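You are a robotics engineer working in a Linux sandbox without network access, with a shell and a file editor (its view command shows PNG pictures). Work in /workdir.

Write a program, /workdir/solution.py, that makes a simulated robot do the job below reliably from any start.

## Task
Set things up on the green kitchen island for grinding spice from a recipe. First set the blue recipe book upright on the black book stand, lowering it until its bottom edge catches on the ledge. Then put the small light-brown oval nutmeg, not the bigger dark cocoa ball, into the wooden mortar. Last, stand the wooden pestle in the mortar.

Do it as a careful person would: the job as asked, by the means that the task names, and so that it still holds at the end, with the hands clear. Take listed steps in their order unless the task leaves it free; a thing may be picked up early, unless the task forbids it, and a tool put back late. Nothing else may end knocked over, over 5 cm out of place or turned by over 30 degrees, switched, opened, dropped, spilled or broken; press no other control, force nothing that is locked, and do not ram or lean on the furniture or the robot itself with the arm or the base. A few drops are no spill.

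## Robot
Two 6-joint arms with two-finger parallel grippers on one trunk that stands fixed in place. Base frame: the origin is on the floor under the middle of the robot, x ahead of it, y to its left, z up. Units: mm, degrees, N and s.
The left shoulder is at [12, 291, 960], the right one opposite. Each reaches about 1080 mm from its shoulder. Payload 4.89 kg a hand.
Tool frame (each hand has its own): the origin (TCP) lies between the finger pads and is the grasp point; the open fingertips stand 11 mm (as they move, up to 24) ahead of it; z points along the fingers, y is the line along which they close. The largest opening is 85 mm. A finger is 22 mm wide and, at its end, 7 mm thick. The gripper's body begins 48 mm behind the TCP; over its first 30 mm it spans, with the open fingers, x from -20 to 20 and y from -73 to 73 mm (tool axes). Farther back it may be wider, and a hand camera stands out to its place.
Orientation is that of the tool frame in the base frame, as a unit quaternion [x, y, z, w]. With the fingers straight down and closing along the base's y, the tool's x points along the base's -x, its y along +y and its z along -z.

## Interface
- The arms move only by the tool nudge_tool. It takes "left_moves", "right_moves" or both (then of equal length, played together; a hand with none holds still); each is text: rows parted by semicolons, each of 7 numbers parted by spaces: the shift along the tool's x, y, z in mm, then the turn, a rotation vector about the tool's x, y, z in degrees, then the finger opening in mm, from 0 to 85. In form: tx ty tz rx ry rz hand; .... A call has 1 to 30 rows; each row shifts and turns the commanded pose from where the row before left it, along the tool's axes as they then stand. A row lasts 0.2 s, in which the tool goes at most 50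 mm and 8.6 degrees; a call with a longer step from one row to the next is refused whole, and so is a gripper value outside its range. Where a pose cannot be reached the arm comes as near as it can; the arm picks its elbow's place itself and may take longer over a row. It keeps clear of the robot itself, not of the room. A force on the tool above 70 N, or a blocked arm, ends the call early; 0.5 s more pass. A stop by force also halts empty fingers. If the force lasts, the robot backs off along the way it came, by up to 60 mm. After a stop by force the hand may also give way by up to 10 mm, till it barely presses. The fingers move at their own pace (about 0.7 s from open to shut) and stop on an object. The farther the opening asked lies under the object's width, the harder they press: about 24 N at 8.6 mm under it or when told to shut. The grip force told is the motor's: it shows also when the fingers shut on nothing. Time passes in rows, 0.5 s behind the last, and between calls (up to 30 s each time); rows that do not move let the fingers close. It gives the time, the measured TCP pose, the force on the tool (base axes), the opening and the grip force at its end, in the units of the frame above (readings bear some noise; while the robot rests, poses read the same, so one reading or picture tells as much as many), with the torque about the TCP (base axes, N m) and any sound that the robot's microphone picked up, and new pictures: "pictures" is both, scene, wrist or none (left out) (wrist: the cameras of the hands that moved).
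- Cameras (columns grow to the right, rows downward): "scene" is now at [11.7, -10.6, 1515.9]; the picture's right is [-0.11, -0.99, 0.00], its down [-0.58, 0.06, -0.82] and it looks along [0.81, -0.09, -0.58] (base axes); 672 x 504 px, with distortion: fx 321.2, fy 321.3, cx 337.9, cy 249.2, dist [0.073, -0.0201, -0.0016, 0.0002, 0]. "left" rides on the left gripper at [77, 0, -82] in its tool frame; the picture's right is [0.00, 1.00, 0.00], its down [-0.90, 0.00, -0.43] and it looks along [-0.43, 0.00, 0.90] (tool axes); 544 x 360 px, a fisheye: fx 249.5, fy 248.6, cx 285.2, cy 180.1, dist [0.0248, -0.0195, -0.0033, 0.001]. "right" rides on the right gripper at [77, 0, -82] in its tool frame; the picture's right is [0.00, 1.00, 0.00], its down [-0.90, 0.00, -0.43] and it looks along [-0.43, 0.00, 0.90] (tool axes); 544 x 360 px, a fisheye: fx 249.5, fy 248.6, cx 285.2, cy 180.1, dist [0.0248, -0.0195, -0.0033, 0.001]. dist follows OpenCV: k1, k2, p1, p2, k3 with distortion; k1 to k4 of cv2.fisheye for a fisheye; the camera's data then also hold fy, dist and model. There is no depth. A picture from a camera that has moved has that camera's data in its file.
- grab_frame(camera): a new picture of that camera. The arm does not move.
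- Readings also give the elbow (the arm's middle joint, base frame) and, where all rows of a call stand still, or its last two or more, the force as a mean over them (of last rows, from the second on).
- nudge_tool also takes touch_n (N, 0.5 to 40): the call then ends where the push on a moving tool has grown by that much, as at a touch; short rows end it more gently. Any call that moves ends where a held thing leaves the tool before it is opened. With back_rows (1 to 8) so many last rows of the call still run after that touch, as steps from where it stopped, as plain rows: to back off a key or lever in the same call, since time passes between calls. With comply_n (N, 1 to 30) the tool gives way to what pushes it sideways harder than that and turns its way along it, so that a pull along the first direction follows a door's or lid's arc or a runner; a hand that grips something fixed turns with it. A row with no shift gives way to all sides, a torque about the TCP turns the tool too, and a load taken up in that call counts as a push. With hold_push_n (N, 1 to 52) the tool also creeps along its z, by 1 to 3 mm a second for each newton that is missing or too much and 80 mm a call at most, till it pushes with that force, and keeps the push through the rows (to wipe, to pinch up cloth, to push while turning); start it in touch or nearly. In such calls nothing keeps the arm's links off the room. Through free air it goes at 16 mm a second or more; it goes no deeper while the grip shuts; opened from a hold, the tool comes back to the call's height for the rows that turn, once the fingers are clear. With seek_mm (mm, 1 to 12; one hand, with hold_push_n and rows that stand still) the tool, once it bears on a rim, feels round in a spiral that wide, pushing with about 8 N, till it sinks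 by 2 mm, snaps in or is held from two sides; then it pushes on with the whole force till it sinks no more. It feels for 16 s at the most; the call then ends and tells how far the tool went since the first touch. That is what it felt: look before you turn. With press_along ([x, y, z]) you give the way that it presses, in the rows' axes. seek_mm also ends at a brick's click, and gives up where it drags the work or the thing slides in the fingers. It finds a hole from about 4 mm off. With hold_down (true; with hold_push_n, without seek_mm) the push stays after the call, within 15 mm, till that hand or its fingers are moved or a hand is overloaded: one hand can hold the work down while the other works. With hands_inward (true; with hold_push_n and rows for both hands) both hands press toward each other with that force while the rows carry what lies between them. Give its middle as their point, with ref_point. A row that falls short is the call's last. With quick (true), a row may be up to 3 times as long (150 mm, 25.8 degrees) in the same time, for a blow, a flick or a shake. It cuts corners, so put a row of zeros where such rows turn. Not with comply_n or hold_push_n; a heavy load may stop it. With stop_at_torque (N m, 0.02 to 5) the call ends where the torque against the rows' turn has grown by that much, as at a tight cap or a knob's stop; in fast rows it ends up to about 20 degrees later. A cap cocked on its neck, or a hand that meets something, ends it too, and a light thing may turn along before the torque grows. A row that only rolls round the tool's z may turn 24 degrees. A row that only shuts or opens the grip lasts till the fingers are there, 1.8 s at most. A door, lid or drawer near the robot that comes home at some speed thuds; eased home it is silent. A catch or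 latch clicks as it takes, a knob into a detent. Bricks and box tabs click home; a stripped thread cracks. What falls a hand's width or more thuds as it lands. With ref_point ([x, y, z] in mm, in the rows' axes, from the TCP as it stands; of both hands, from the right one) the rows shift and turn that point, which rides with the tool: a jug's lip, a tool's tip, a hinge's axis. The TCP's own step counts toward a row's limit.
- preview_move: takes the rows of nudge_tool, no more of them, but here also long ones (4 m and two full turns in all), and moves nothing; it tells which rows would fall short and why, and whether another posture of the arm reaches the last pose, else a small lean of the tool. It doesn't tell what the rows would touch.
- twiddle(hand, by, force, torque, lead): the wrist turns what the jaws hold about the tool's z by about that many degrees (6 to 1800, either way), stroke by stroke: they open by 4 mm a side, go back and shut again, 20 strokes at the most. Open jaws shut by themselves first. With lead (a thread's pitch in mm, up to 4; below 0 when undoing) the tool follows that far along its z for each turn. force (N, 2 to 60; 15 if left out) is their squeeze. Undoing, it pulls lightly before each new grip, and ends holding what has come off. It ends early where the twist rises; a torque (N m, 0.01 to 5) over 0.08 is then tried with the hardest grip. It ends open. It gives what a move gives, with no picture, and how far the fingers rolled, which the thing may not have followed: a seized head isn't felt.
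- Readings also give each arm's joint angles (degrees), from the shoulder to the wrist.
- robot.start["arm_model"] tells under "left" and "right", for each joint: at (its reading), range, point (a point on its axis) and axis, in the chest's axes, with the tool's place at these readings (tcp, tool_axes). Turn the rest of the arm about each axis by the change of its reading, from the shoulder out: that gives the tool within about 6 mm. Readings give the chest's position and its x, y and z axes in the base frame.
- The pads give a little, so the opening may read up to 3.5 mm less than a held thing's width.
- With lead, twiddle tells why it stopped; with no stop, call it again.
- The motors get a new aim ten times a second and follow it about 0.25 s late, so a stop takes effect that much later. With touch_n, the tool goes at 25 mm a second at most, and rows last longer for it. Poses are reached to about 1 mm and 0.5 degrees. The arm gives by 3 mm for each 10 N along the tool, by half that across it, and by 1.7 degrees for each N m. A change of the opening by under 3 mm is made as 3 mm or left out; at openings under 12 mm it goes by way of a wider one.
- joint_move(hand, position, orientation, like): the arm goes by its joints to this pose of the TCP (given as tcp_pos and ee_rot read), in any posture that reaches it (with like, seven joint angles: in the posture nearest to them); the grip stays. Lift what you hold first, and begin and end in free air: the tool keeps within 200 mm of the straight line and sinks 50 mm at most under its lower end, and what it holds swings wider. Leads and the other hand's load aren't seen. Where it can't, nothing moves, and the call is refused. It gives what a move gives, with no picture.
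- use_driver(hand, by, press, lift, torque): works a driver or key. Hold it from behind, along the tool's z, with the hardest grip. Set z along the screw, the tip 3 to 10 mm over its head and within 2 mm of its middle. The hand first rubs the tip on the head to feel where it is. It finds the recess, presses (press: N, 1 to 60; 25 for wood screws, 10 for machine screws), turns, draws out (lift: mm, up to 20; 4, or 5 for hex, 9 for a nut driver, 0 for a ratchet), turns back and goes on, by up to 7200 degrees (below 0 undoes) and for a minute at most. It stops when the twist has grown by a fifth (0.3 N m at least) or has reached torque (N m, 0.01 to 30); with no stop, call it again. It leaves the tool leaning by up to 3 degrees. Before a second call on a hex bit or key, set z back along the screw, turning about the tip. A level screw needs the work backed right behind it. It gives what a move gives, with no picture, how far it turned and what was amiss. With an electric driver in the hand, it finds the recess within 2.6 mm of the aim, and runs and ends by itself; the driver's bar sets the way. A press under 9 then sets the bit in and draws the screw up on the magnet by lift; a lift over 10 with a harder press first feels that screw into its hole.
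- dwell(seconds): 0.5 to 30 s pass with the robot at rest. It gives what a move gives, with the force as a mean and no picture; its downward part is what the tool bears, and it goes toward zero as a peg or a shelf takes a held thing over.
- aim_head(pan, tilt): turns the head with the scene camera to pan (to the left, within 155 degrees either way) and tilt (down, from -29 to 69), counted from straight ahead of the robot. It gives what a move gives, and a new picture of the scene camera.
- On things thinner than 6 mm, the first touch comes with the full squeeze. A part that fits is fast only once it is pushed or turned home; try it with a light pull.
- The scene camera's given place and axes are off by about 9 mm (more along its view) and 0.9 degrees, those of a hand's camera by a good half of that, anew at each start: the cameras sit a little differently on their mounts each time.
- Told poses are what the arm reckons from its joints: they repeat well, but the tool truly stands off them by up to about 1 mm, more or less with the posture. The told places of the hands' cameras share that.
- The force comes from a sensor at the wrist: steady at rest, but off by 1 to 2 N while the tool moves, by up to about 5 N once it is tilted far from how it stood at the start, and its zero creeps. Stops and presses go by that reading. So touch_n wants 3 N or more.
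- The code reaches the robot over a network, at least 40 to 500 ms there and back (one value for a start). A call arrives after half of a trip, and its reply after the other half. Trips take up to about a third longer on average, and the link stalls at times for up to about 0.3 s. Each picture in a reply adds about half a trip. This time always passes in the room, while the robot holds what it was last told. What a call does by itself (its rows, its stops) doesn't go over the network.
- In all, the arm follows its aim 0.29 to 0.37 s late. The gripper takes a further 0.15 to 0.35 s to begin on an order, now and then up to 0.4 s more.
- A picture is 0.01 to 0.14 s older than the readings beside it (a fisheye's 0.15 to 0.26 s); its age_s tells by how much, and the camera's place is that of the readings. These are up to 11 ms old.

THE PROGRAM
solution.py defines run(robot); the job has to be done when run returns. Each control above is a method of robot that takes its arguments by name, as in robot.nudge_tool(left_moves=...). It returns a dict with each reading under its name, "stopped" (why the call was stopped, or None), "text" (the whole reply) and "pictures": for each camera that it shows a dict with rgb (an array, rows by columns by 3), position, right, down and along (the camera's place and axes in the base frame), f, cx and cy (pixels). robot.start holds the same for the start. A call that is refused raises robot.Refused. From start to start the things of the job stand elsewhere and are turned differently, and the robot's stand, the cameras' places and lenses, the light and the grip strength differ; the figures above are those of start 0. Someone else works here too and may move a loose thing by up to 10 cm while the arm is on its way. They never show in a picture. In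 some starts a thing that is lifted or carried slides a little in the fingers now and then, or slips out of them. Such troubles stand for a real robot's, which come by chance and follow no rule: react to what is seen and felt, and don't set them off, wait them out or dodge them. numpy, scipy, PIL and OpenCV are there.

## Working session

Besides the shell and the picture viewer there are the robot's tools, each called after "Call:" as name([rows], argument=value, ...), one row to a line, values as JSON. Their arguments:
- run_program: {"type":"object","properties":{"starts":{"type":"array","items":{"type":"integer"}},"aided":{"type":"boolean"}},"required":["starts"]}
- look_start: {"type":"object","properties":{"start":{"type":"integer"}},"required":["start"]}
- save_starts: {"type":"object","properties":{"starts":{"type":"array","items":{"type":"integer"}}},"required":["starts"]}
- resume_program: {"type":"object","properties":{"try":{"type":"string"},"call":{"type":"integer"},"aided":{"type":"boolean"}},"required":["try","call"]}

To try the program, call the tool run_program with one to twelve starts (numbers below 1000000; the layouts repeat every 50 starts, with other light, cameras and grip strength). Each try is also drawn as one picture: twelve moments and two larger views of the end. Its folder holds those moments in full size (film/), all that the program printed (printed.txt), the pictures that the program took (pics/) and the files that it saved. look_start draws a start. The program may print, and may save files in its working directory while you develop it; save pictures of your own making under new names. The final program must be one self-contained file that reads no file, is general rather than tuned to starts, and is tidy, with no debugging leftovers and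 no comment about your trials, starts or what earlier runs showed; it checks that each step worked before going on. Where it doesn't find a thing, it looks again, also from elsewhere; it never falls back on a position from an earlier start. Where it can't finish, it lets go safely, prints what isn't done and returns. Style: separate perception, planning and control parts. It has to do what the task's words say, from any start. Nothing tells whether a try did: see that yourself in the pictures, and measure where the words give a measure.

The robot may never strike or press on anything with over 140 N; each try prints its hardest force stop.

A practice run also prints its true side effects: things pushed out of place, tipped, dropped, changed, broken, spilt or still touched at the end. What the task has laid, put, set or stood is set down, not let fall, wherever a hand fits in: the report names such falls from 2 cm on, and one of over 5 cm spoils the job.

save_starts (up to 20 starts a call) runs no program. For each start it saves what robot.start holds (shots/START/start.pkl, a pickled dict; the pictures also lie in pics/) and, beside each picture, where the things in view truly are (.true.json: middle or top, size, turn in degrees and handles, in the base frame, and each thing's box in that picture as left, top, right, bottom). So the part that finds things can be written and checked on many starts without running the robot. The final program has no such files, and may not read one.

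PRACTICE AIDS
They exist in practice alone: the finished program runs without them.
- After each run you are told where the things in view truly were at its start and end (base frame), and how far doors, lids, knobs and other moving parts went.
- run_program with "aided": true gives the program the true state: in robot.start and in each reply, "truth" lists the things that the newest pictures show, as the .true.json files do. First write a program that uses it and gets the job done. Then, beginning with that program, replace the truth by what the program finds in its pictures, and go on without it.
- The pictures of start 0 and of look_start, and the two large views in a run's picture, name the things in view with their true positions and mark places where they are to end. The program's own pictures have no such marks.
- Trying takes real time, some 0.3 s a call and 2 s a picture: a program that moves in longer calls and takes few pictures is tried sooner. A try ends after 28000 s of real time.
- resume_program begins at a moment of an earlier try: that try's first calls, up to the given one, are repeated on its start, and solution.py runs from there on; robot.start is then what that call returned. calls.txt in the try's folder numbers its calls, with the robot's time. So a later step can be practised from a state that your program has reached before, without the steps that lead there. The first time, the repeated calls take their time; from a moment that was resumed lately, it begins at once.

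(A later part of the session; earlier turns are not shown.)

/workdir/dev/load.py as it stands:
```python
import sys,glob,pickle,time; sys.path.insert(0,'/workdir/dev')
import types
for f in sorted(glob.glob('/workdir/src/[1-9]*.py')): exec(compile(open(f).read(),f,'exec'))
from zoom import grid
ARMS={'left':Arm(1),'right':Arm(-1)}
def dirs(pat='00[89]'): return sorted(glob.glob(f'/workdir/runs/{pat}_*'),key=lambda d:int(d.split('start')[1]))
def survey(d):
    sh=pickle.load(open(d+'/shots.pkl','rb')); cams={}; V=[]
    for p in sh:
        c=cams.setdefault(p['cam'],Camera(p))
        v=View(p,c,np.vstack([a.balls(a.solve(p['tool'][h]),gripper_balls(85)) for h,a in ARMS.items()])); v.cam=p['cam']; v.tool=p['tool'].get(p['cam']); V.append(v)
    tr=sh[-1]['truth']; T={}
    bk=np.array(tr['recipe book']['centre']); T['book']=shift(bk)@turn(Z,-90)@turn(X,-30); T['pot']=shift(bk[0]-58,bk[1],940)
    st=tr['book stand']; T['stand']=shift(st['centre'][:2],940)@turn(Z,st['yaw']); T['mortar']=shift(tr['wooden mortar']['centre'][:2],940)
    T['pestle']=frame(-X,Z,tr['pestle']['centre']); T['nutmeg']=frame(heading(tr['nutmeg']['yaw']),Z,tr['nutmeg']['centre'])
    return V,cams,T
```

```bash
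cd /workdir; cat src/70_*.py src/80_*.py
```

```text
# =============================================================================
# Planning: the three errands
# =============================================================================

@dataclass
class Options:
    """Poses to choose from, cheapest first."""
    poses: np.ndarray
    costs: np.ndarray

    @classmethod
    def of(cls, pairs):
        return cls(*map(np.array, zip(*sorted(pairs, key=lambda pair: pair[1]))))


class Errand:
    """Bringing one thing to its host.

    grasps are tool poses in the thing's frame and goals() are poses of the thing. The thing comes to a
    goal in a straight line from hover, an offset in its own frame, and may touch down so many mm early or
    late. The fingers come in opened to one of wide, are told the squeezes until they press, read at least
    narrow while they hold, and open to release. Goals that cost more than bearable call for another grasp.
    """
    can_pass, pivots = False, True
    swing, bearable = np.inf, 1000

    def __init__(self, world, thing):
        self.world, self.thing, self.target = world, thing, thing.host
        self.grasps = Options.of(self._grasps())

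    def relative(self, thing):
        return inverse(self.target.placed) @ thing.placed

    def goals(self):
        return Options.of((self.target.placed @ seat, cost) for seat, cost in self._seats())


class BookErrand(Errand):
    words = 'the recipe book on the stand'
    wide, squeezes, narrow, release = (40, 26), (0,), 10, 25
    hover, lift, early, late = 32 * Z, 170, 8, 14
    can_pass = True
    swing, bearable = 70, 80

    def __init__(self, world):
        super().__init__(world, world.book)

    def _grasps(self):
        spots = [(across, depth) for across in (-62, -46, -24, 0, 24, 46, 62) for depth in (13, 21, 31, 42)]
        spots += [(across, depth) for across in (-44, 44) for depth in (65, 110)]
        for (across, depth), slant, side in itertools.product(spots, range(-90, 91, 15), (1, -1)):
            z = turn(Y, -slant)[:3, :3] @ -Z
            tool = frame(z, side * np.cross(Y, z), (across, 0, BOOK_HALF[2] - depth))
            if np.min(BOOK.distance(apply(tool, PALM[:, :3])) - PALM[:, 3]) > 3:
                shallow = np.interp(depth, (13, 21, 31, 42), (36, 18, 7, 0))
                yield tool, shallow + 0.04 * abs(across) + 0.2 * max(abs(across) - 46, 0)

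    def _seats(self):
        ways = [(lean, 0, 0) for lean in (21, 18, 15, 12)]
        ways += [(lean, skew, aside) for lean, skew in ((21, 0), (18, 4), (18, -4), (14, 8), (14, -8)) for aside in (-12, 12)]
        for lean, skew, aside in ways:
            yield on_ledge(lean, skew, aside, 1.5), 0.8 * (21 - lean) + 4 * abs(skew) + abs(aside)

    def done(self):
        book = self.relative(self.thing)
        corners = apply(book, BOOK_HALF * [(-1, 1, -1), (1, 1, -1)])
        seated = np.all((corners[:, 1] > LIP_FACE + 5) & (corners[:, 1] < 0) & (abs(corners[:, 2] - LEDGE_TOP) < 9))
        return seated and abs(book[0, 3]) < 35 and angle(book[:3, 2], turn(X, -22)[:3, 2]) < 9 and book[1, 1] > 0


class NutmegErrand(Errand):
    words = 'the nutmeg in the mortar'
    wide, squeezes, narrow, release = (46, 34), (24, 20.5, 17.5), 18, 26
    hover, lift, early, late = 100 * X, 120, 12, 14
    pivots = False

    def __init__(self, world):
        super().__init__(world, world.nutmeg)

    def _grasps(self):
        for spin, skew, pitch, roll, back in itertools.product((0, 180), (0, -15, 15, -30, 30), (0, -15, 15, -30, 30),
                                                               (0, -12, 12), (16, 18, 20)):
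            tool = turn(X, spin + skew) @ turn(Y, pitch) @ turn(Z, roll) @ frame(-X, Z, back * X)
            yield tool, 0.5 * abs(skew) + 0.3 * abs(pitch) + 0.8 * abs(roll) + 3 * (back - 16)

    def _seats(self):
        """Near the wall and among the peppercorns, which leaves the bare floor to the pestle."""
        for bearing, radius, tilt, spin in itertools.product(range(0, 360, 30), (24, 20, 14), (5, 12, 19), (0, 180)):
            astray = angle(heading(bearing), self.world.peppercorns)
            yield on_floor(bearing, radius, tilt, spin), 2 * (24 - radius) + 0.2 * abs(tilt - 12) + 0.2 * astray

    def done(self):
        at = self.relative(self.thing)[:3, 3]
        return norm(at[:2]) < 45 and at[2] > MORTAR_FLOOR


class PestleErrand(Errand):
    words = 'the pestle in the mortar'
    wide, squeezes, narrow, release = (50, 38), (0,), 18, 46
    hover, lift, early, late = 92 * Z, 120, 9, 14

    def __init__(self, world):
        super().__init__(world, world.pestle)

    def _grasps(self):
        rolls = sorted({*range(-180, 180, 30), -20, -10, 10, 20})
        for along, pitch, roll, back, side in itertools.product((3, 18, 35, 55), (0, 15, 30, 45), rolls, (7, 11), (1, -1)):
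            tool = shift(0, 0, along) @ turn(Z, roll) @ turn(Y, -pitch) @ frame(-X, side * Z, back * X)
            yield tool, 0.3 * abs(along - 15) + 0.1 * abs(pitch - 30) + 0.2 * min(abs(roll), 30) + back - 7

    def _seats(self):
        """Upright on the bare part of the floor, clear of the nutmeg."""
        nutmeg = self.relative(self.world.nutmeg)[:3, 3] * [1, 1, 0]
        bearing = max(range(0, 360, 10), key=lambda bearing: angle(heading(bearing), self.world.peppercorns)
                      - 10 * max(37 - norm(19 * heading(bearing) - nutmeg), 0))
        for spin in range(0, 360, 15):
            yield on_foot(bearing, 19) @ turn(Z, spin), 0

    def done(self):
        pestle = self.relative(self.thing)
        foot = apply(pestle, -100 * Z)
        return norm(foot[:2]) < 40 and foot[2] < MORTAR_FLOOR + 22 and angle(pestle[:3, 2], Z) < 27
# =============================================================================
# Planning: grasps, placements, viewpoints and routes
# =============================================================================

STANDOFF = 90.0
SAFE = 18.0
PASS_COST = 50.0
OFFERS = np.array([shift(x, y, z) @ turn(Z, yaw) @ turn(X, -lean) for x in (420, 520) for y in (-130, 0, 130)
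                   for z in (1130, 1260) for yaw in range(0, 360, 30) for lean in (-20, 0, 20)])


@dataclass
class Grasp:
    hand: object
    grasp: np.ndarray
    gap: float
    cost: float


def separation(spheres, others):
    """The least gap between each set of spheres and one other set."""
    points = spheres[..., :3]
    near = np.all((points > others[:, :3].min(axis=0) - 180) & (points < others[:, :3].max(axis=0) + 180), axis=-1)
    gaps = np.full(near.shape, 120.0)
    parts = np.array_split(points[near], near.sum() // 20000 + 1)
    gaps[near] = np.concatenate([(cdist(part, others[:, :3]) - others[:, 3]).min(axis=1) for part in parts])
    return np.min(gaps - spheres[..., 3], axis=-1)


def tightness(slack):
    """The cost of having so little room to spare."""
    return np.where(slack > 0, 2 * np.maximum(8 - slack, 0), np.inf)


def homeward(arm, points):
    return unit((arm.base - points) * [1, 1, 0])


def effort(arm, starts, ends):
    """The cost of going from posture to posture, high where the tool would have to turn the long way round."""
    first, middle, last = (arm.tool(postures)[..., :3, :3] for postures in (starts, (starts + ends) / 2, ends))
    one, two, direct = (np.degrees(np.arccos(np.clip((np.sum(a * b, axis=(-2, -1)) - 1) / 2, -1, 1)))
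                        for a, b in ((first, middle), (middle, last), (first, last)))
    return arm.travel(starts, ends) / 200 + 0.5 * np.maximum(one + two - direct - 30, 0)


class Planner:
    def __init__(self, world):
        self.world = world
        self.random = np.random.default_rng(0)

    def slack(self, arm, postures, riding, without=(), rival=None):
        """How much room each posture leaves, over a margin that grows with the size of the part.

        riding are the balls on the tool, without the things to ignore, rival the other arm's balls.
        """
        result = np.full(postures.shape[:-1], -np.inf)
        reached = ~np.isnan(postures[..., 0])
        if not reached.any():
            return result
        spheres = arm.balls(postures[reached], riding)
        points, radii = spheres[..., :3], spheres[0, :, 3]
        low = (points[..., 2] < TABLE + 380) & (points[..., 0] > 280)
        gaps = np.full(low.shape, 130.0)
        gaps[low] = np.min([self.world.clutter.distance(points[low])]
                           + [thing.distance(points[low], 130) for thing in self.world.known(*without)], axis=0)
        above = np.where(low, points[..., 2] - TABLE, 130) + np.where(radii < 4, 7, 0)
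        room = np.min(np.minimum(gaps, above) - 1.15 * radii, axis=-1)
        room[np.any(low & (points[..., 2] - radii < TABLE + 1), axis=-1)] = -1
        riders = spheres[:, arm.OWN:][:, riding[:, 3] >= 8]
        own = norm(riders[:, :, None, :3] - spheres[:, None, :arm.UPPER, :3]) - riders[..., 3:] - radii[:arm.UPPER]
        others = MAST if rival is None else np.vstack([MAST, rival])
        result[reached] = np.min([room, own.min(axis=(1, 2)) + 5, separation(spheres, others) - 10], axis=0)
        return result

    def grasp_costs(self, hand, errand, placed, grasps, rival=None):
        """The cost of taking the thing, at this pose, by each grasp, and the opening to come with."""
        tools = placed @ grasps
        postures = hand.arm.solve(np.stack([tools @ shift(0, 0, -back) for back in (0, 25, 50, STANDOFF)]))
        postures[:, np.isnan(postures).any(axis=(0, 2)) | (np.ptp(postures, axis=0).max(axis=-1) > 40)] = np.nan
        costs = []
        for extra, gap in enumerate(errand.wide):
            slack = np.min(self.slack(hand.arm, postures, gripper_balls(gap), [errand.thing], rival), axis=0)
            slack = np.minimum(slack, self.slack(hand.arm, np.where(slack[:, None] > 0, postures[0], np.nan),
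                                                 gripper_balls(errand.narrow), [errand.thing], rival))
            costs.append(tightness(slack) + 6 * extra)
        cost = np.min(costs, axis=0) + np.nan_to_num(hand.arm.travel(postures[-1], hand.posture)) / 250
        return cost, np.array(errand.wide)[np.argmin(costs, axis=0)]

    def goal_costs(self, hand, errand, grasps, goals, starts=None):
        """The cost of setting the thing down, for pairs of grasps and goals, coming from the start postures."""
        tools = goals @ grasps
        stages = [goals @ shift(errand.hover * part) @ grasps for part in (0.1, 0.5, 1)]
        postures = hand.arm.solve(np.stack([tools, *stages, tools @ shift(0, 0, -STANDOFF)]))
        postures[:, np.isnan(postures).any(axis=(0, 2)) | (np.ptp(postures, axis=0).max(axis=-1) > 50)] = np.nan
        slack = np.full(len(tools), np.inf)
        for posture, gap in zip(postures, [errand.release] + [errand.narrow + 5] * 3 + [errand.release]):
            posture[slack <= 0] = np.nan
            slack = np.minimum(slack, self.slack(hand.arm, posture, gripper_balls(gap), [errand.thing]) + 2)
        strain = np.maximum(20 - postures[:4, :, 2].min(axis=0), 0)
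        return tightness(slack) + np.nan_to_num(strain + (0 if starts is None else effort(hand.arm, starts, postures[3])))

    def placing_costs(self, hand, errand, grasps, starts=None):
        """The least cost of setting the thing down from each grasp."""
        goals = errand.goals()
        best = np.full(len(grasps), np.inf)
        for goal, cost in zip(goals.poses, goals.costs):
            left = best > cost + 15
            if left.any():
                costs = self.goal_costs(hand, errand, grasps[left], goal, None if starts is None else starts[left])
                best[left] = np.minimum(best[left], cost + costs)
        return best

    def choose_grasp(self, hands, errand):
        """The best way to pick the thing up, with a view to setting it down."""
        grasps, best = errand.grasps, None
        for hand in hands:
            costs, gaps = self.grasp_costs(hand, errand, errand.thing.placed, grasps.poses)
            tools = errand.thing.placed @ grasps.poses
            lifted = hand.arm.solve(shift(errand.lift * Z + 60 * homeward(hand.arm, errand.thing.centre)) @ tools)
            costs += grasps.costs + 40 * np.isnan(lifted[:, 0])
            order = [i for i in np.argsort(costs)[:150 if errand.can_pass else 25] if np.isfinite(costs[i])]
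            if order:
                placing = self.placing_costs(hand, errand, grasps.poses[order], hand.arm.solve(tools[order]))
                totals = costs[order] + (np.minimum(placing, PASS_COST) if errand.can_pass else placing)
                if totals.min() < (best.cost if best else np.inf):
                    i = order[totals.argmin()]
                    best = Grasp(hand, grasps.poses[i], gaps[i], totals.min())
        if best is None:
            raise Trouble(f'no hand can take the {errand.thing.name} where it lies')
        return best

    def still_fits(self, errand, plan):
        return np.isfinite(self.grasp_costs(plan.hand, errand, errand.thing.placed, plan.grasp[None])[0][0])

    def choose_goal(self, hand, errand, goals):
        """The best pose to set the held thing down in, and its cost."""
        costs = goals.costs + self.goal_costs(hand, errand, inverse(hand.hold), goals.poses, hand.posture)
        return goals.poses[costs.argmin()], costs.min()

    def choose_pass(self, giver, taker, errand, offers=OFFERS):
        """Where the giver should hold the thing out, and how the taker should take it."""
        grasps, held = errand.grasps, inverse(giver.hold)
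        apart = separation(carried(grasps.poses, gripper_balls(errand.wide[0])), carried(held, gripper_balls(errand.wide[0])))
        placing = self.placing_costs(taker, errand, grasps.poses)
        costs = grasps.costs + np.where(np.isfinite(placing), placing, 200 - np.minimum(apart, 60))
        order = np.argsort(np.where(apart > 14, costs, np.inf))[:min(50, np.sum(apart > 14))]
        postures = giver.arm.solve(offers @ held)
        reaching = effort(giver.arm, giver.posture, postures)
        reaching[self.slack(giver.arm, postures, giver.riding(), [errand.thing]) < 5 + SAFE * (len(offers) > 1)] = np.inf
        best = None
        for i in np.argsort(reaching)[:60]:
            if not len(order) or not np.isfinite(reaching[i]):
                break
            rival = giver.arm.balls(postures[i], gripper_balls(errand.wide[0]))
            taking, gaps = self.grasp_costs(taker, errand, offers[i], grasps.poses[order], rival)
            totals = reaching[i] + taking + costs[order]
            if totals.min() < (best[1].cost if best else np.inf):
                best = postures[i], Grasp(taker, grasps.poses[order[totals.argmin()]], gaps[totals.argmin()], totals.min())
        if best is None:
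            raise Trouble(f'the hands cannot pass the {errand.thing.name}')
        return best

    def viewpoints(self, hand, thing, placed, rival, taken):
        """Postures from which the hand's camera sees the thing, so placed, well and from a new side, best first."""
        centre = apply(placed, thing.shape.middle)
        ways = np.array([turn(Z, bearing)[:3, :3] @ turn(Y, -height)[:3, 0]
                         for bearing in range(0, 360, 20) for height in (30, 45, 60, 80)])
        eyes = centre + np.vstack([ways * distance for distance in (280, 370, 480)])
        cameras = frame(centre - eyes, X + 0.01 * Z, eyes)
        points = apply(placed, [point for point, _, weight in thing.shape.marks[:40:2] if weight > 0])
        rays = points - eyes[:, None]
        sight = points[:, None] - rays[:, :, None] * np.linspace(0.08, 1, 30)[:, None]
        covered = separation(np.concatenate([sight, np.zeros_like(sight[..., :1])], -1), rival) < 0
        covered |= hidden(points, eyes, self.world.known(thing))
        behind = points - rays * ((points[:, 2] - TABLE) / np.minimum(rays[..., 2], -1))[..., None]
        area = np.sqrt([np.linalg.det(np.cov(flat.T)) for flat in apply(inverse(cameras), points)[..., :2]])
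        costs = (40 * covered.mean(axis=1) + 12 * (1 - self.world.clutter.bare(behind).mean(axis=1))
                 + 20 * (1 - area / area.max()) + norm(eyes - centre) / 50)
        for eye in taken:
            costs += 0.6 * np.maximum(55 - angle(eyes - centre, eye - centre), 0)
        tools = np.stack([cameras @ turn(Z, roll) @ turn(X, -12) @ inverse(CAMERA) for roll in range(0, 360, 45)])
        postures = hand.arm.solve(tools)
        costs = (costs + hand.arm.travel(postures, hand.posture) / 120).ravel()
        postures = postures.reshape(-1, 6)[np.argsort(costs)[:600]]
        return postures[self.slack(hand.arm, postures, hand.riding(), rival=rival) > 2 * SAFE]

    def route(self, hand, goal, rival, swing=np.inf, short=0):
        """Legs of closely spaced postures that lead to the goal posture, or so far short of it, and the room at each.

        swing limits the lever by which the load's weight turns it in the fingers.
        """
        if np.isnan(goal[0]):
            raise NoWay('the arm does not reach so far')
        arm, riding, without = hand.arm, hand.riding(), [hand.load]
        ends = np.array([hand.posture, goal])
        end_tools = arm.tool(ends)
        end_slack = self.slack(arm, ends, riding, without, rival)

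        def lever(tools):
            arms = tools[..., :3, :3] @ apply(hand.hold, hand.load.shape.middle) if hand.load else 0 * Z
            return abs(dot(np.cross(arms, Z), tools[..., :3, 1]))

        def allowed(postures):
            tools = arm.tool(postures)
            away = norm(tools[:, None, :3, 3] - end_tools[:, :3, 3])
            needed = np.minimum(SAFE, np.min(end_slack - 2 + 0.1 * away, axis=1))
            return ((self.slack(arm, postures, riding, without, rival) >= needed)
                    & (lever(tools) <= max(swing, *(lever(end_tools) + 8))))

        def stretch(a, b, step):
            return np.linspace(a, b, math.ceil(arm.travel(a, b) / step) + 1)[1:]

        def free(a, b):
            return all(allowed(stretch(a, b, step)).all() for step in (90, 14) if arm.travel(a, b) > 0)

        stops = list(ends) if free(*ends) else self._detour(arm, ends, allowed, free)
        legs = []
        for leg in (stretch(a, b, 4) for a, b in zip(stops, stops[1:])):
            close = np.cumsum(norm(arm.tool(leg)[:, :3, 3] - end_tools[1, :3, 3]) < short) > 0
            if not close.all():
                legs.append((leg[~close], self.slack(arm, leg[~close], riding, without, rival)))
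            if close.any():
                break
        return legs

    def _scatter(self, arm, ends, count, boldness):
        """Random postures over and between the two ends."""
        first, last = arm.tool(ends)
        share = np.clip(self.random.uniform(-0.4, 1.4, (count, 1)), 0, 1)
        tools = arm.tool(ends[0] + share * (ends[1] - ends[0]))
        tools[::2, :3, :3] = first[:3, :3] @ Rotation.from_rotvec(share[::2] * difference(first, last)[3:], True).as_matrix()
        size = boldness * self.random.uniform(0.1, 1.2, (count, 1))
        tools[:, :3, 3] += size * self.random.normal(150 * Z + 130 * homeward(arm, tools[:, :3, 3]), 70)
        tools[:, :3, :3] @= Rotation.from_rotvec(size ** 2 * self.random.normal(0, 8, (count, 3)), True).as_matrix()
        postures = arm.solve(tools)
        return postures[~np.isnan(postures[:, 0])]

    def _detour(self, arm, ends, allowed, free):
        """The corners of a free way between the ends, found by growing a tree of postures from each."""
        trees = [[ends[:1]], [ends[1:]]]
        for boldness in (1, 1, 1.5, 2):
            nodes = self._scatter(arm, ends, 500, boldness)
            nodes = nodes[allowed(nodes)][:120]
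            for node in sorted(nodes, key=lambda node: arm.travel(ends, node).sum() + self.random.uniform(0, 400)):
                ways = []
                for tree in trees:
                    nearest = sorted(tree, key=lambda way: arm.travel(way[-1], node))[:2]
                    way = next((np.vstack([way, node]) for way in nearest if free(way[-1], node)), None)
                    if way is not None:
                        tree.append(way)
                        ways.append(way)
                if len(ways) == 2:
                    corners, rest = [ends[0]], np.vstack([ways[0][1:], ways[1][-2::-1]])
                    while len(rest):
                        farthest = next((i for i in range(len(rest) - 1, 0, -1) if free(corners[-1], rest[i])), 0)
                        corners, rest = corners + [rest[farthest]], rest[farthest + 1:]
                    return corners
        raise NoWay('there is no free way for the arm')
```

```bash
cd /workdir; cat src/90_*.py; cat dev/tail.py
```

```text
# =============================================================================
# Control: the hands
# =============================================================================

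MAX_ROWS = 30
TOUCH = 4.0


class Link:
    """The robot, with its latest readings."""

    def __init__(self, robot):
        self.robot, self.readings = robot, dict(robot.start)

    def call(self, control, **arguments):
        try:
            reply = getattr(self.robot, control)(**arguments)
        except self.robot.Refused as refusal:
            raise Trouble(f'{control} was refused: {refusal}') from refusal
        self.readings.update(reply)
        return reply


class Hand:
    """One arm with its gripper and camera; load is the thing it holds, and hold that thing's pose in the tool."""

    def __init__(self, link, name, side):
        self.link, self.name, self.arm = link, name, Arm(side)
        self.camera = Camera(link.robot.start['pictures'][name])
        self.home = self.arm.solve(frame(-Z, -X, (400, 450 * side, 1350)))
        self.opening = OPEN
        self.load = self.hold = self.least_gap = None

    def read(self, name):
        return self.link.readings[f'{self.name}_{name}']

    @property
    def tool(self):
        return pose(Rotation.from_quat(self.read('ee_rot')).as_matrix(), self.read('tcp_pos'))

    @property
    def posture(self):
        return np.delete(self.read('joint angles'), 2)

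    @property
    def gap(self):
        return self.read('finger_gap')

    def riding(self):
        own = gripper_balls(self.gap)
        return np.vstack([own, carried(self.hold, self.load.shape.cover)]) if self.load else own

    def balls(self, *postures):
        """The arm with its load, as it stands and in the given postures."""
        return self.arm.balls(np.array([self.posture, *postures]), self.riding()).reshape(-1, 4)

    def _nudge(self, steps, **options):
        rows = ';'.join(' '.join(f'{value:.3f}' for value in (*step, self.opening)) for step in steps)
        stopped = self.link.call('nudge_tool', **{f'{self.name}_moves': rows}, **options)['stopped']
        if self.load:
            thing = self.load
            thing.placed = self.tool @ self.hold
            if self.gap < self.least_gap or 'left the tool' in str(stopped):
                self.load = None
                raise Trouble(f'the {thing.name} slipped out of the fingers')
        return stopped

    def _play(self, tools, **options):
        """Goes through the poses, one to a row; tells why it stopped early, if it did."""
        tools = list(tools)
        while tools:
            way = [self.tool, *line(self.tool, tools[0], 48), *tools[1:]]
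            way, tools = way[:MAX_ROWS + 1], way[MAX_ROWS + 1:]
            stopped = self._nudge([difference(a, b) for a, b in zip(way, way[1:])], **options)
            if stopped:
                return stopped
            if norm(self.tool[:3, 3] - way[-1][:3, 3]) > 10:
                return 'it fell short'
        return None

    def move(self, tools):
        """Goes through the poses and comes to rest."""
        stopped = self._play([*tools, tools[-1], tools[-1]])
        if stopped:
            raise Trouble(f'the {self.name} arm did not get there: {stopped}')

    def follow(self, legs):
        """Follows a route, slowly where it leaves little room, with a pause at each corner."""
        tools = [self.tool]
        for postures, slack in legs:
            way = self.arm.tool(postures)
            paces = np.clip(1.2 * slack, 10, 30 if self.load else 42)
            for tool, following, pace in zip(way, way[1:], paces):
                step = difference(tools[-1], following)
                if max(norm(step[:3]), 6 * norm(step[3:])) > pace:
                    tools.append(tool)
            tools += [way[-1], way[-1]]
        self.move(tools)

    def creep(self, *targets, step=4.0):
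        """Feels its way through the target poses; tells whether it touched something."""
        corners = [self.tool, *targets]
        tools = np.concatenate([line(a, b, step) for a, b in zip(corners, corners[1:])])
        return bool(self._play(tools, touch_n=TOUCH))

    def withdraw(self, distance):
        self.move(line(self.tool, self.tool @ shift(0, 0, -distance), 8))

    def open_to(self, opening):
        """Opens or shuts the fingers; they then count as empty."""
        self.load, before, self.opening = None, self.opening, opening
        if opening != before:
            self._nudge([np.zeros(6)])

    def grip(self, errand, grasp):
        """Shuts the fingers on the errand's thing, no harder than the errand allows."""
        for opening in errand.squeezes:
            self.open_to(opening)
            if self.read('grip_force') > 3:
                break
        self.least_gap = max(errand.narrow, self.opening + 0.7)
        if not self.least_gap < self.gap < errand.release:
            raise Trouble(f'the fingers did not get hold of the {errand.thing.name}')
        self.load, self.hold = errand.thing, inverse(grasp)


# =============================================================================
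# Control: the job
# =============================================================================

# Each stop of a survey: the camera's place, the spot it looks at and the side that is up (left hand).
SURVEY = (((430, 400, 1420), (850, 250), (-1, 0.3, 0)), ((560, 300, 1380), (640, 300), (-0.7, -1, 0)),
          ((520, 620, 1370), (640, 440), (-0.7, -1, 0)), ((730, 470, 1400), (740, 430), (0.2, -1, 0)),
          ((800, 170, 1400), (790, 170), (0.6, -1, 0)), ((470, 110, 1380), (600, 110), (0.1, -1, 0)))
TURNS = 14


class Job:
    def __init__(self, robot):
        self.link = Link(robot)
        self.hands = (Hand(self.link, 'right', -1), Hand(self.link, 'left', 1))
        self.world = World()
        self.planner = Planner(self.world)

    def other(self, hand):
        return self.hands[hand is self.hands[0]]

    def holder(self, thing):
        return next((hand for hand in self.hands if hand.load is thing), None)

    def travel(self, hand, posture, **limits):
        hand.follow(self.planner.route(hand, posture, self.other(hand).balls(), **limits))

    def go(self, hand, posture, **limits):
        """Travels, after sending the other hand home if it is in the way."""
        other = self.other(hand)
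        sweep = hand.arm.balls(np.linspace(hand.posture, posture, 12), hand.riding())
        if not other.load and separation(sweep, other.balls()).min() < 30:
            self.travel(other, other.home)
        self.travel(hand, posture, **limits)

    def view(self, hand):
        picture = self.link.call('grab_frame', camera=hand.name)['pictures'][hand.name]
        body = np.vstack([each.arm.balls(each.posture, gripper_balls(each.gap)) for each in self.hands])
        return View(picture, hand.camera, body)

    def look(self):
        return [self.view(hand) for hand in self.hands]

    def watch(self, hand, thing, placed, plans=(), views=()):
        """Turns a free hand's camera on a pose of the thing, clear of the postures planned for the other arm."""
        other = self.other(hand)
        eyes = [view.eye for view in views] + [apply(other.tool, CAMERA[:3, 3])]
        for posture in self.planner.viewpoints(hand, thing, placed, other.balls(*plans), eyes)[:40:10]:
            with contextlib.suppress(NoWay):
                return self.travel(hand, posture)

    def survey(self):
        """Looks over the whole table with both hands' cameras."""
        views = []
        for hand in self.hands:
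            mirror, own = np.array([1, hand.arm.side, 1]), []
            hand.open_to(OPEN)
            for eye, spot, up in SURVEY:
                self.go(hand, hand.arm.solve(looking(eye * mirror, (*spot, TABLE) * mirror, up * mirror)))
                own.append(self.view(hand))
            if hand.camera.table_colour is None:
                learn_table_colour(own)
                calibrate(own, hand.tool)
            views += own
            self.travel(hand, hand.home)
        return views

    def find(self, thing, within=NEAR):
        """Finds a thing again, from where the cameras are or else from elsewhere; tells how far it has moved."""
        before, views = thing.centre, self.look()
        free = itertools.cycle(sorted((hand for hand in self.hands if not hand.load),
                                      key=lambda hand: norm(hand.arm.base - before)))
        for retry in range(4):
            if self.world.locate(thing, views, within):
                return views, norm(thing.centre - before)
            hand = next(free)
            self.watch(hand, thing, thing.placed, views=views)
            views = views[-4:] + [self.view(hand)]
        if not any(hand.load for hand in self.hands):
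            views = self.survey()
        if not self.world.locate(thing, views, np.inf):
            raise Trouble(f'the {thing.name} is not to be seen')
        return views, np.inf

    def take(self, errand, plan):
        """Comes in along the fingers and shuts them on the thing."""
        hand, tool = plan.hand, errand.thing.placed @ plan.grasp
        try:
            touched = hand.creep(tool @ shift(0, 0, 20 - STANDOFF), tool)
            if touched and norm(hand.tool[:3, 3] - tool[:3, 3]) > 5:
                raise Trouble(f'the fingers met something on their way to the {errand.thing.name}')
            hand.grip(errand, inverse(errand.thing.placed) @ hand.tool if touched else plan.grasp)
        except Trouble:
            hand.open_to(plan.gap)
            hand.move(line(hand.tool, tool @ shift(0, 0, -STANDOFF), 8))
            raise

    def pick_up(self, errand):
        thing = errand.thing
        plan = self.planner.choose_grasp(self.hands, errand)
        hand, tool = plan.hand, thing.placed @ plan.grasp
        hand.open_to(plan.gap)
        self.go(hand, hand.arm.solve(tool @ shift(0, 0, -STANDOFF)))
        self.watch(self.other(hand), thing, thing.placed, [hand.arm.solve(tool)])
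        views, moved = self.find(thing)
        if moved > 8 and self.world.pot.distance(thing.centre, 150) < 150:
            self.world.locate(self.world.pot, views)
        if moved > 8 or errand.done() or not self.planner.still_fits(errand, plan):
            return
        errand.origin, thing.sure = thing.placed, False
        self.take(errand, plan)
        hand.move(line(hand.tool, shift(25 * Z + 6 * homeward(hand.arm, thing.centre)) @ hand.tool, 6))

    def pass_over(self, giver, errand):
        """Passes the thing to the other hand, which can take it another way."""
        thing, taker = errand.thing, self.other(giver)
        posture, plan = self.planner.choose_pass(giver, taker, errand)
        self.go(giver, posture, swing=errand.swing)
        taker.open_to(plan.gap)
        self.watch(taker, thing, thing.placed)
        views = self.look()
        self.world.follow(giver, views)
        _, plan = self.planner.choose_pass(giver, taker, errand, thing.placed[None])
        taker.open_to(plan.gap)
        self.travel(taker, taker.arm.solve(thing.placed @ plan.grasp @ shift(0, 0, -STANDOFF)))
        self.world.follow(giver, views + [self.view(taker)])
        self.take(errand, plan)
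        giver.open_to(errand.wide[0])
        giver.withdraw(STANDOFF)
        self.travel(giver, giver.home)

    def line_up(self, hand, errand):
        """Brings the held thing over its goal, looking on the way; gives the goal, or None if it is out of reach."""
        for attempt in range(6):
            goal, cost = self.planner.choose_goal(hand, errand, errand.goals())
            if cost > errand.bearable:
                return None
            hover, tool = (goal @ shift(offset) @ inverse(hand.hold) for offset in (errand.hover, 0 * Z))
            step = difference(hand.tool, hover)
            if attempt and norm(step[:3]) < 8 and norm(step[3:]) < 4:
                return goal
            plans = hand.arm.solve(np.array([hover, tool, tool @ shift(0, 0, -STANDOFF)]))
            self.go(hand, plans[0], swing=errand.swing, short=0 if attempt else 120)
            if not attempt:
                self.watch(self.other(hand), errand.thing, goal, plans)
            views, _ = self.find(errand.target)
            if errand.pivots:
                self.world.follow(hand, views)
        raise Trouble(f'the {errand.thing.name} does not come to rest over the {errand.target.name}')

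    def set_down(self, hand, errand):
        """Lowers the held thing until it bears on its target, and lets go once the pictures agree."""
        goal = self.line_up(hand, errand)
        if goal is None:
            if not errand.can_pass:
                raise Trouble(f'the {errand.target.name} is out of reach')
            return self.pass_over(hand, errand)
        hover, near, beyond = (goal @ shift(height * unit(errand.hover)) @ inverse(hand.hold)
                               for height in (norm(errand.hover), errand.early + 4, -errand.late))
        touched = hand.creep(hover, near) or hand.creep(beyond, step=2)
        height = dot(apply(inverse(goal), errand.thing.placed[:3, 3]), unit(errand.hover))
        before = errand.target.centre
        self.world.locate(errand.target, self.look())
        if not touched or height > errand.early or norm(errand.target.centre - before) > 12:
            hand.move(line(hand.tool, hover, 8))
            raise Trouble(f'the {errand.thing.name} did not come down on the {errand.target.name} as it should')
        hand.open_to(errand.release)
        hand.withdraw(STANDOFF)

    def carry_out(self, errand):
        """Works at an errand, a step at a time, until its thing is seen to rest at the target."""
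        thing = errand.thing
        for _ in range(TURNS):
            try:
                if self.holder(thing):
                    self.set_down(self.holder(thing), errand)
                elif not thing.sure:
                    self.find(thing, 2 * NEAR)
                elif not errand.done():
                    self.pick_up(errand)
                if thing.sure and not self.holder(thing) and errand.done():
                    return
            except Trouble as trouble:
                print(f'Trying again: {trouble}.')
        raise Trouble('too many attempts failed')

    def run(self):
        errands = [kind(self.world) for kind in (BookErrand, NutmegErrand, PestleErrand)]
        try:
            self.world.chart(self.survey())
            while errands:
                self.carry_out(errands[0])
                errands.pop(0)
        except Trouble as trouble:
            print(f'Giving up: {trouble}. Not done: {", ".join(errand.words for errand in errands)}.')
        for hand in self.hands:
            with contextlib.suppress(Trouble):
                self.go(hand, hand.home)


def run(robot):
    Job(robot).run()


# ---- development tail: records every reply and logs against the truth ----
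import pickle, time, traceback, os
NAMES = {'mortar': 'wooden mortar'}
class Rec:
    def __init__(s, robot, log):
        s.robot, s.Refused, s.start, s.log = robot, robot.Refused, robot.start, log
        s.calls = [('start', {}, s.pack(robot.start))]; s.truth = {}; s.first = {}; s.t = 0; s.r = dict(robot.start); s.note(robot.start)
    def pack(s, r):
        r = dict(r); r.pop('text', None)
        r['pictures'] = {k: dict(p, rgb=cv2.imencode('.png', p['rgb'])[1]) for k, p in (r.get('pictures') or {}).items()}
        return r
    def note(s, r):
        s.r.update(r); s.t = r.get('t', s.t)
        for t in r.get('truth') or []:
            old = s.truth.get(t['name']); s.truth[t['name']] = t
            if old and t['name'] in ('book stand', 'wooden mortar') and norm(np.subtract(old['centre'], t['centre'])) > 3:
                s.log(f"!! {t['name']} moved {old['centre']} {old['yaw']} -> {t['centre']} {t['yaw']}")
    def __getattr__(s, name):
        def call(**kw):
            r = getattr(s.robot, name)(**kw); s.calls.append((name, kw, s.pack(r))); s.note(r)
            if name == 'nudge_tool':
                h = 'left' if 'left_moves' in kw else 'right'; rows = kw[h + '_moves'].split(';')
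                s.log(f"    {h[0]} {len(rows)}{'T' if 'touch_n' in kw else ''} {np.round(r[h + '_tcp_pos']).astype(int)} g{rows[-1].split()[-1][:4]}/{r[h + '_finger_gap']} {r[h + '_grip_force']}N F{r[h + '_wrist_force']} {r['stopped'] or ''}")
            return r
        return call
def instrument(rec, log):
    def rel(thing):
        t = rec.truth.get(NAMES.get(thing.name, thing.name))
        if t is None or thing.placed is None: return ''
        c = thing.placed[:3, 3].copy()
        if thing.name in ('mortar', 'book stand'): c[2] = t['centre'][2]
        return f"err{np.round(c - t['centre']).astype(int)} true{np.round(t['centre']).astype(int)} yaw{t['yaw']} tilt{t['tilt']}"
    def wrap(cls, name, before=None, after=None):
        f = getattr(cls, name)
        def g(self, *a, **k):
            if before: log(before(self, *a, **k))
            r = f(self, *a, **k)
            if after: log(after(r, self, *a, **k))
            return r
        setattr(cls, name, g)
    rat = []
    f0 = World.fit
    def fit(self, thing, *a, **k):
        r = f0(self, thing, *a, **k); rat.append(f'{r.rating:.2f}/{r.seen}'); return r
    World.fit = fit
    def flush():
        out = ' '.join(rat); rat.clear(); return out
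    wrap(World, 'chart', after=lambda r, w, v: 'chart ' + ' '.join(flush().split()[6:]) + '\n' + '\n'.join(f'      {t.name} {rel(t)}' for t in w.things))
    wrap(World, 'locate', after=lambda r, w, t, v, *a, **k: f'  locate {t.name} v{len(v)} {r} [{flush()}] {rel(t)} up{angle(t.placed[:3, 2], Z):.0f}' + (f" pep{(math.degrees(math.atan2(w.peppercorns[1], w.peppercorns[0])) - rec.truth.get('wooden mortar', {}).get('yaw', 0)) % 360 - 180:.0f}/{norm(w.peppercorns):.1f}" if w.mortar in (t, t.host) else ''))
    holds = []
    wrap(World, 'follow', before=lambda w, h, v: holds.append(h.hold), after=lambda r, w, h, v: f'  follow [{flush()}] {(lambda d: np.round(d, 1))(difference(pose(), h.hold @ inverse(holds[-1])))} {rel(h.load)}')
    def gd(p, e):
        z = p.grasp[:3, 2]
        return f'{p.hand.name} cost{p.cost:.0f} gap{p.gap} at{np.round(p.grasp[:3, 3]).astype(int)} z{np.round(z, 2)} phi{math.degrees(math.atan2(z[0], -z[2])):.0f} s{p.grasp[1, 1]:.0f}'
    wrap(Planner, 'choose_grasp', after=lambda r, p, hs, e: '  grasp ' + gd(r, e))
    wrap(Planner, 'choose_pass', after=lambda r, p, g, t, e, *a: '  pass ' + gd(r[1], e))
    wrap(Planner, 'choose_goal', after=lambda r, p, h, e, g: f'  goal cost{r[1]:.0f} at{np.round((inverse(e.target.placed) @ r[0])[:3, 3]).astype(int)} up{angle(r[0][:3, 2], Z):.0f}')
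    for n in ('pick_up', 'set_down', 'pass_over', 'survey'):
        wrap(Job, n, before=lambda j, *a, n=n: n.upper() + ' ' + (a[-1].thing.name if a else ''))
def dev_run(robot, out='log.txt', save=True):
    lines = []; t0 = time.time(); box = []
    def log(text):
        if text: lines.append(f'{len(box[0].calls) - 1 if box else 0:3d} {box[0].t if box else 0:5.0f} {text}')
    rec = Rec(robot, log); box.append(rec); instrument(rec, log)
    import builtins
    globals()['print'] = lambda *a: (builtins.print(len(rec.calls) - 1, *a), log('PRINT ' + ' '.join(map(str, a))))
    try:
        job = Job(rec); job.run()
    except Exception:
        log(traceback.format_exc()); builtins.print(traceback.format_exc()[-600:])
    finally:
        open(out, 'w').write('\n'.join(lines) + '\n')
        if save: pickle.dump(rec.calls, open('rec.pkl', 'wb'))
    builtins.print(f't{rec.t:.0f} calls{len(rec.calls)} real{time.time() - t0:.0f} cpu{time.process_time():.0f}')
    return job
def run(robot):
    dev_run(robot)
```

```bash
cd /workdir; cat dev/replay.py dev/recshow.py dev/t7.py dev/sub.py dev/exp.sh; ls dev; ls runs/011_start0 runs/012_start2 runs/013_start10; ls
```

```text
"""Offline helpers for recorded tries."""
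from load import *
exec(open('/workdir/dev/tail.py').read())
class End(BaseException): pass
def unpack(r):
    r=dict(r); r['pictures']={k:dict(p,rgb=cv2.imdecode(p['rgb'],1)) for k,p in r['pictures'].items()}; return r
def record(d): return pickle.load(open(f'/workdir/runs/{d}/rec.pkl','rb'))
class Try:
    """Calibrated views and truth of a recorded try."""
    def __init__(s,d):
        s.C=record(d); s.R=[]; s.truths=[]; r={}; tr={}
        for n,kw,x in s.C:
            r={**r,**x}; s.R.append(r); tr={**tr,**{t['name']:t for t in x.get('truth') or []}}; s.truths.append(tr)
        s.cams={h:Camera(s.C[0][2]['pictures'][h]) for h in ARMS}
        s.shots=[i for i,(n,kw,x) in enumerate(s.C) if n=='grab_frame']; s.survey=s.shots[:2*len(SURVEY)]
        for h in ARMS:
            I=[i for i in s.survey if s.C[i][1]['camera']==h]; V=[s.view(i) for i in I]; learn_table_colour(V); calibrate(V,s.tool(I[-1],h))
    def tool(s,i,h): r=s.R[i]; return pose(Rotation.from_quat(r[h+'_ee_rot']).as_matrix(),r[h+'_tcp_pos'])
    def view(s,i):
        h=s.C[i][1]['camera']; r=s.R[i]
        body=np.vstack([a.balls(np.delete(r[k+'_joint angles'],2),gripper_balls(r[k+'_finger_gap'])) for k,a in ARMS.items()])
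        return View(unpack(s.C[i][2])['pictures'][h],s.cams[h],body)
    def world(s):
        w=World(); w.chart([s.view(i) for i in s.survey]); return w
def overlay(v,things,w,label='',sc=.88):
    im=np.ascontiguousarray((255*(v.rgb[:,:,::-1]/255)**.7).astype(np.uint8)); im[v.uncovered<.5]=im[v.uncovered<.5]*[1,.7,1]
    im=cv2.resize(im,None,fx=sc,fy=sc,interpolation=cv2.INTER_AREA)
    for t in things:
        P,O,Cn=visible_outline(t.shape,t.placed,v,w.known(t,w.nutmeg))
        if not len(P): continue
        n,f,c=trace(v,P,O,lambda at:colour_match(v,Cn,at),2.5); g=c*ramp(abs(f),2,1)
        for p,k in zip(v.project(P),g): cv2.circle(im,tuple(((p+.5)*sc).astype(int)),1,(0,int(255*k),int(255*(1-k))),-1)
        label+=f' {g.mean():.2f}'
    cv2.putText(im,label,(5,20),0,.6,(0,255,255),2); return im
def show(ims,n=3): cv2.imwrite('/workdir/view/a.png',grid(ims,n))
import sys; sys.path.insert(0,'/workdir/dev')
from zoom import *
def pics(d):
    C=pickle.load(open(f'/workdir/runs/{d}/rec.pkl','rb')); return C,{i:(k,p) for i,(n,kw,r) in enumerate(C) for k,p in r['pictures'].items()}
if __name__=='__main__':
    C,P=pics(sys.argv[1]); ims=[]
    idx=[i for i in eval(sys.argv[2]) if i in P]; sc=float(sys.argv[3]) if len(sys.argv)>3 else .88
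    for i in idx:
        k,p=P[i]; im=cv2.imdecode(p['rgb'],1)[:,:,::-1]; im=cv2.resize((255*(im/255)**.7).astype(np.uint8),None,fx=sc,fy=sc,interpolation=cv2.INTER_AREA); cv2.putText(im,f"{i} {k}",(5,20),0,.6,(0,255,255),2); ims.append(im)
    cv2.imwrite('/workdir/view/a.png',grid(ims,3 if sc<1.01 else 2))
from load import *
np.set_printoptions(suppress=True,linewidth=170,precision=1)
class H:
    def __init__(s,n):
        s.name=n; s.arm=ARMS[n]; s.posture=s.arm.solve(frame(-Z,-X,[400,450*s.arm.side,1350])); s.load=None; s.hold=None; s.gap=85
    def riding(s):
        b=gripper_balls(s.gap); return b if s.load is None else np.vstack([b,carried(s.hold,s.load.shape.cover)])
    def balls(s): return s.arm.balls(s.posture,s.riding())
def world(d):
    w=World(); D=pickle.load(open(d+'/world.pkl','rb')); w.clutter.full=D['full']; w.clutter.top=D['top']
    for t,p in zip(w.things,D['placed']): t.placed=p
    return w
def gdesc(g): z=g[:3,2]; return f"phi{math.degrees(math.atan2(z[0],-z[2])):.0f} a{g[0,3]:.0f} d{115-g[2,3]:.0f} s{g[1,1]:.0f}"
if __name__=='__main__':
  for d in dirs():
    s=int(d.split('start')[1])
    if len(sys.argv)>1 and s not in eval(sys.argv[1]): continue
    w=world(d); P=Planner(w); out=f'{s:2d}'
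    for E in (BookErrand,NutmegErrand,PestleErrand):
        e=E(w); hs=[H('left'),H('right')]; t=time.time(); other=lambda h:hs[h is hs[0]]
        try:
            g=P.choose_grasp(hs,e); h=g.hand; out+=f' | {h.name[0]} {g.cost:.0f} g{g.gap} '+(gdesc(g.grasp) if E is BookErrand else '')
            h.gap=g.gap; P.route(h,h.arm.solve(e.thing.placed@g.grasp@shift(0,0,-STANDOFF)),other(h).balls())
            h.load=e.thing; h.hold=inverse(g.grasp); h.gap=e.narrow+5; h.posture=h.arm.solve(shift(0,0,25)@e.thing.placed@g.grasp)
            for k in range(3):
                goal,c=P.choose_goal(h,e,e.goals())
                if c<70 or not e.can_pass: break
                q,g=P.choose_pass(h,other(h),e); P.route(h,q,other(h).balls(),e.swing); T=h.arm.tool(q)@h.hold; out+=f' pass {g.cost:.0f} '+gdesc(g.grasp)
                h.load=None; h.posture=H(h.name).posture; h=g.hand; h.load=e.thing; h.hold=inverse(g.grasp); h.gap=15; h.posture=h.arm.solve(T@g.grasp)
            q=h.arm.solve(goal@shift(e.hover)@inverse(h.hold)); r=P.route(h,q,other(h).balls(),e.swing); e.thing.placed=goal
            out+=f' ->{c:.0f} L{len(r)}/{sum(len(x) for x,_ in r)*4} sl{min([x.min() for _,x in r]+[99]):.0f} t{time.time()-t:.0f}'
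        except Trouble as x: out+=f' !!{x}'; e.thing.placed=e.goals().poses[0]
    print(out,flush=True)
def sub(f,a,b,n=1):
    import glob
    f=glob.glob(f'/workdir/src/{f}*')[0] if f[:2].isdigit() else '/workdir/'+f
    s=open(f).read(); assert s.count(a)>=1,(f,a); assert n==0 or s.count(a)==n,(f,a,s.count(a)); open(f,'w').write(s.replace(a,b))
def between(f,a,b,new):
    import glob
    f=glob.glob(f'/workdir/src/{f}*')[0]; s=open(f).read(); i=s.index(a); j=s.index(b,i+1) if b else len(s); open(f,'w').write(s[:i]+new+s[j:])
#!/bin/bash
cd /workdir; dev/build.sh; cat $1 >> solution.py
base.py
build.sh
cam.py
col.py
e1.py
e2.py
exp.sh
fing.py
fing2.py
fing3.py
he.py
he2.py
load.py
meas.py
montage.py
reach.py
reach2.py
recshow.py
refcal.pkl
replay.py
seg.pkl
sf2.py
shapefit.py
showshots.py
sub.py
t1.py
t10.py
t11.py
t12.py
t2.py
t3.py
t4.py
t5.py
t6.py
t7.py
t8.py
t9.py
tab.py
tail.py
v8.pkl
x1.py
x2.py
x3.py
x4.py
x5.py
x6.py
zoom.py
runs/011_start0:
calls.txt
film
film.png
pics
printed.txt
solution.py

runs/012_start2:
calls.txt
film
film.png
pics
printed.txt
solution.py

runs/013_start10:
calls.txt
film
film.png
pics
printed.txt
solution.py
dev
pics
runs
shots
solution.py
src
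start0
view
```

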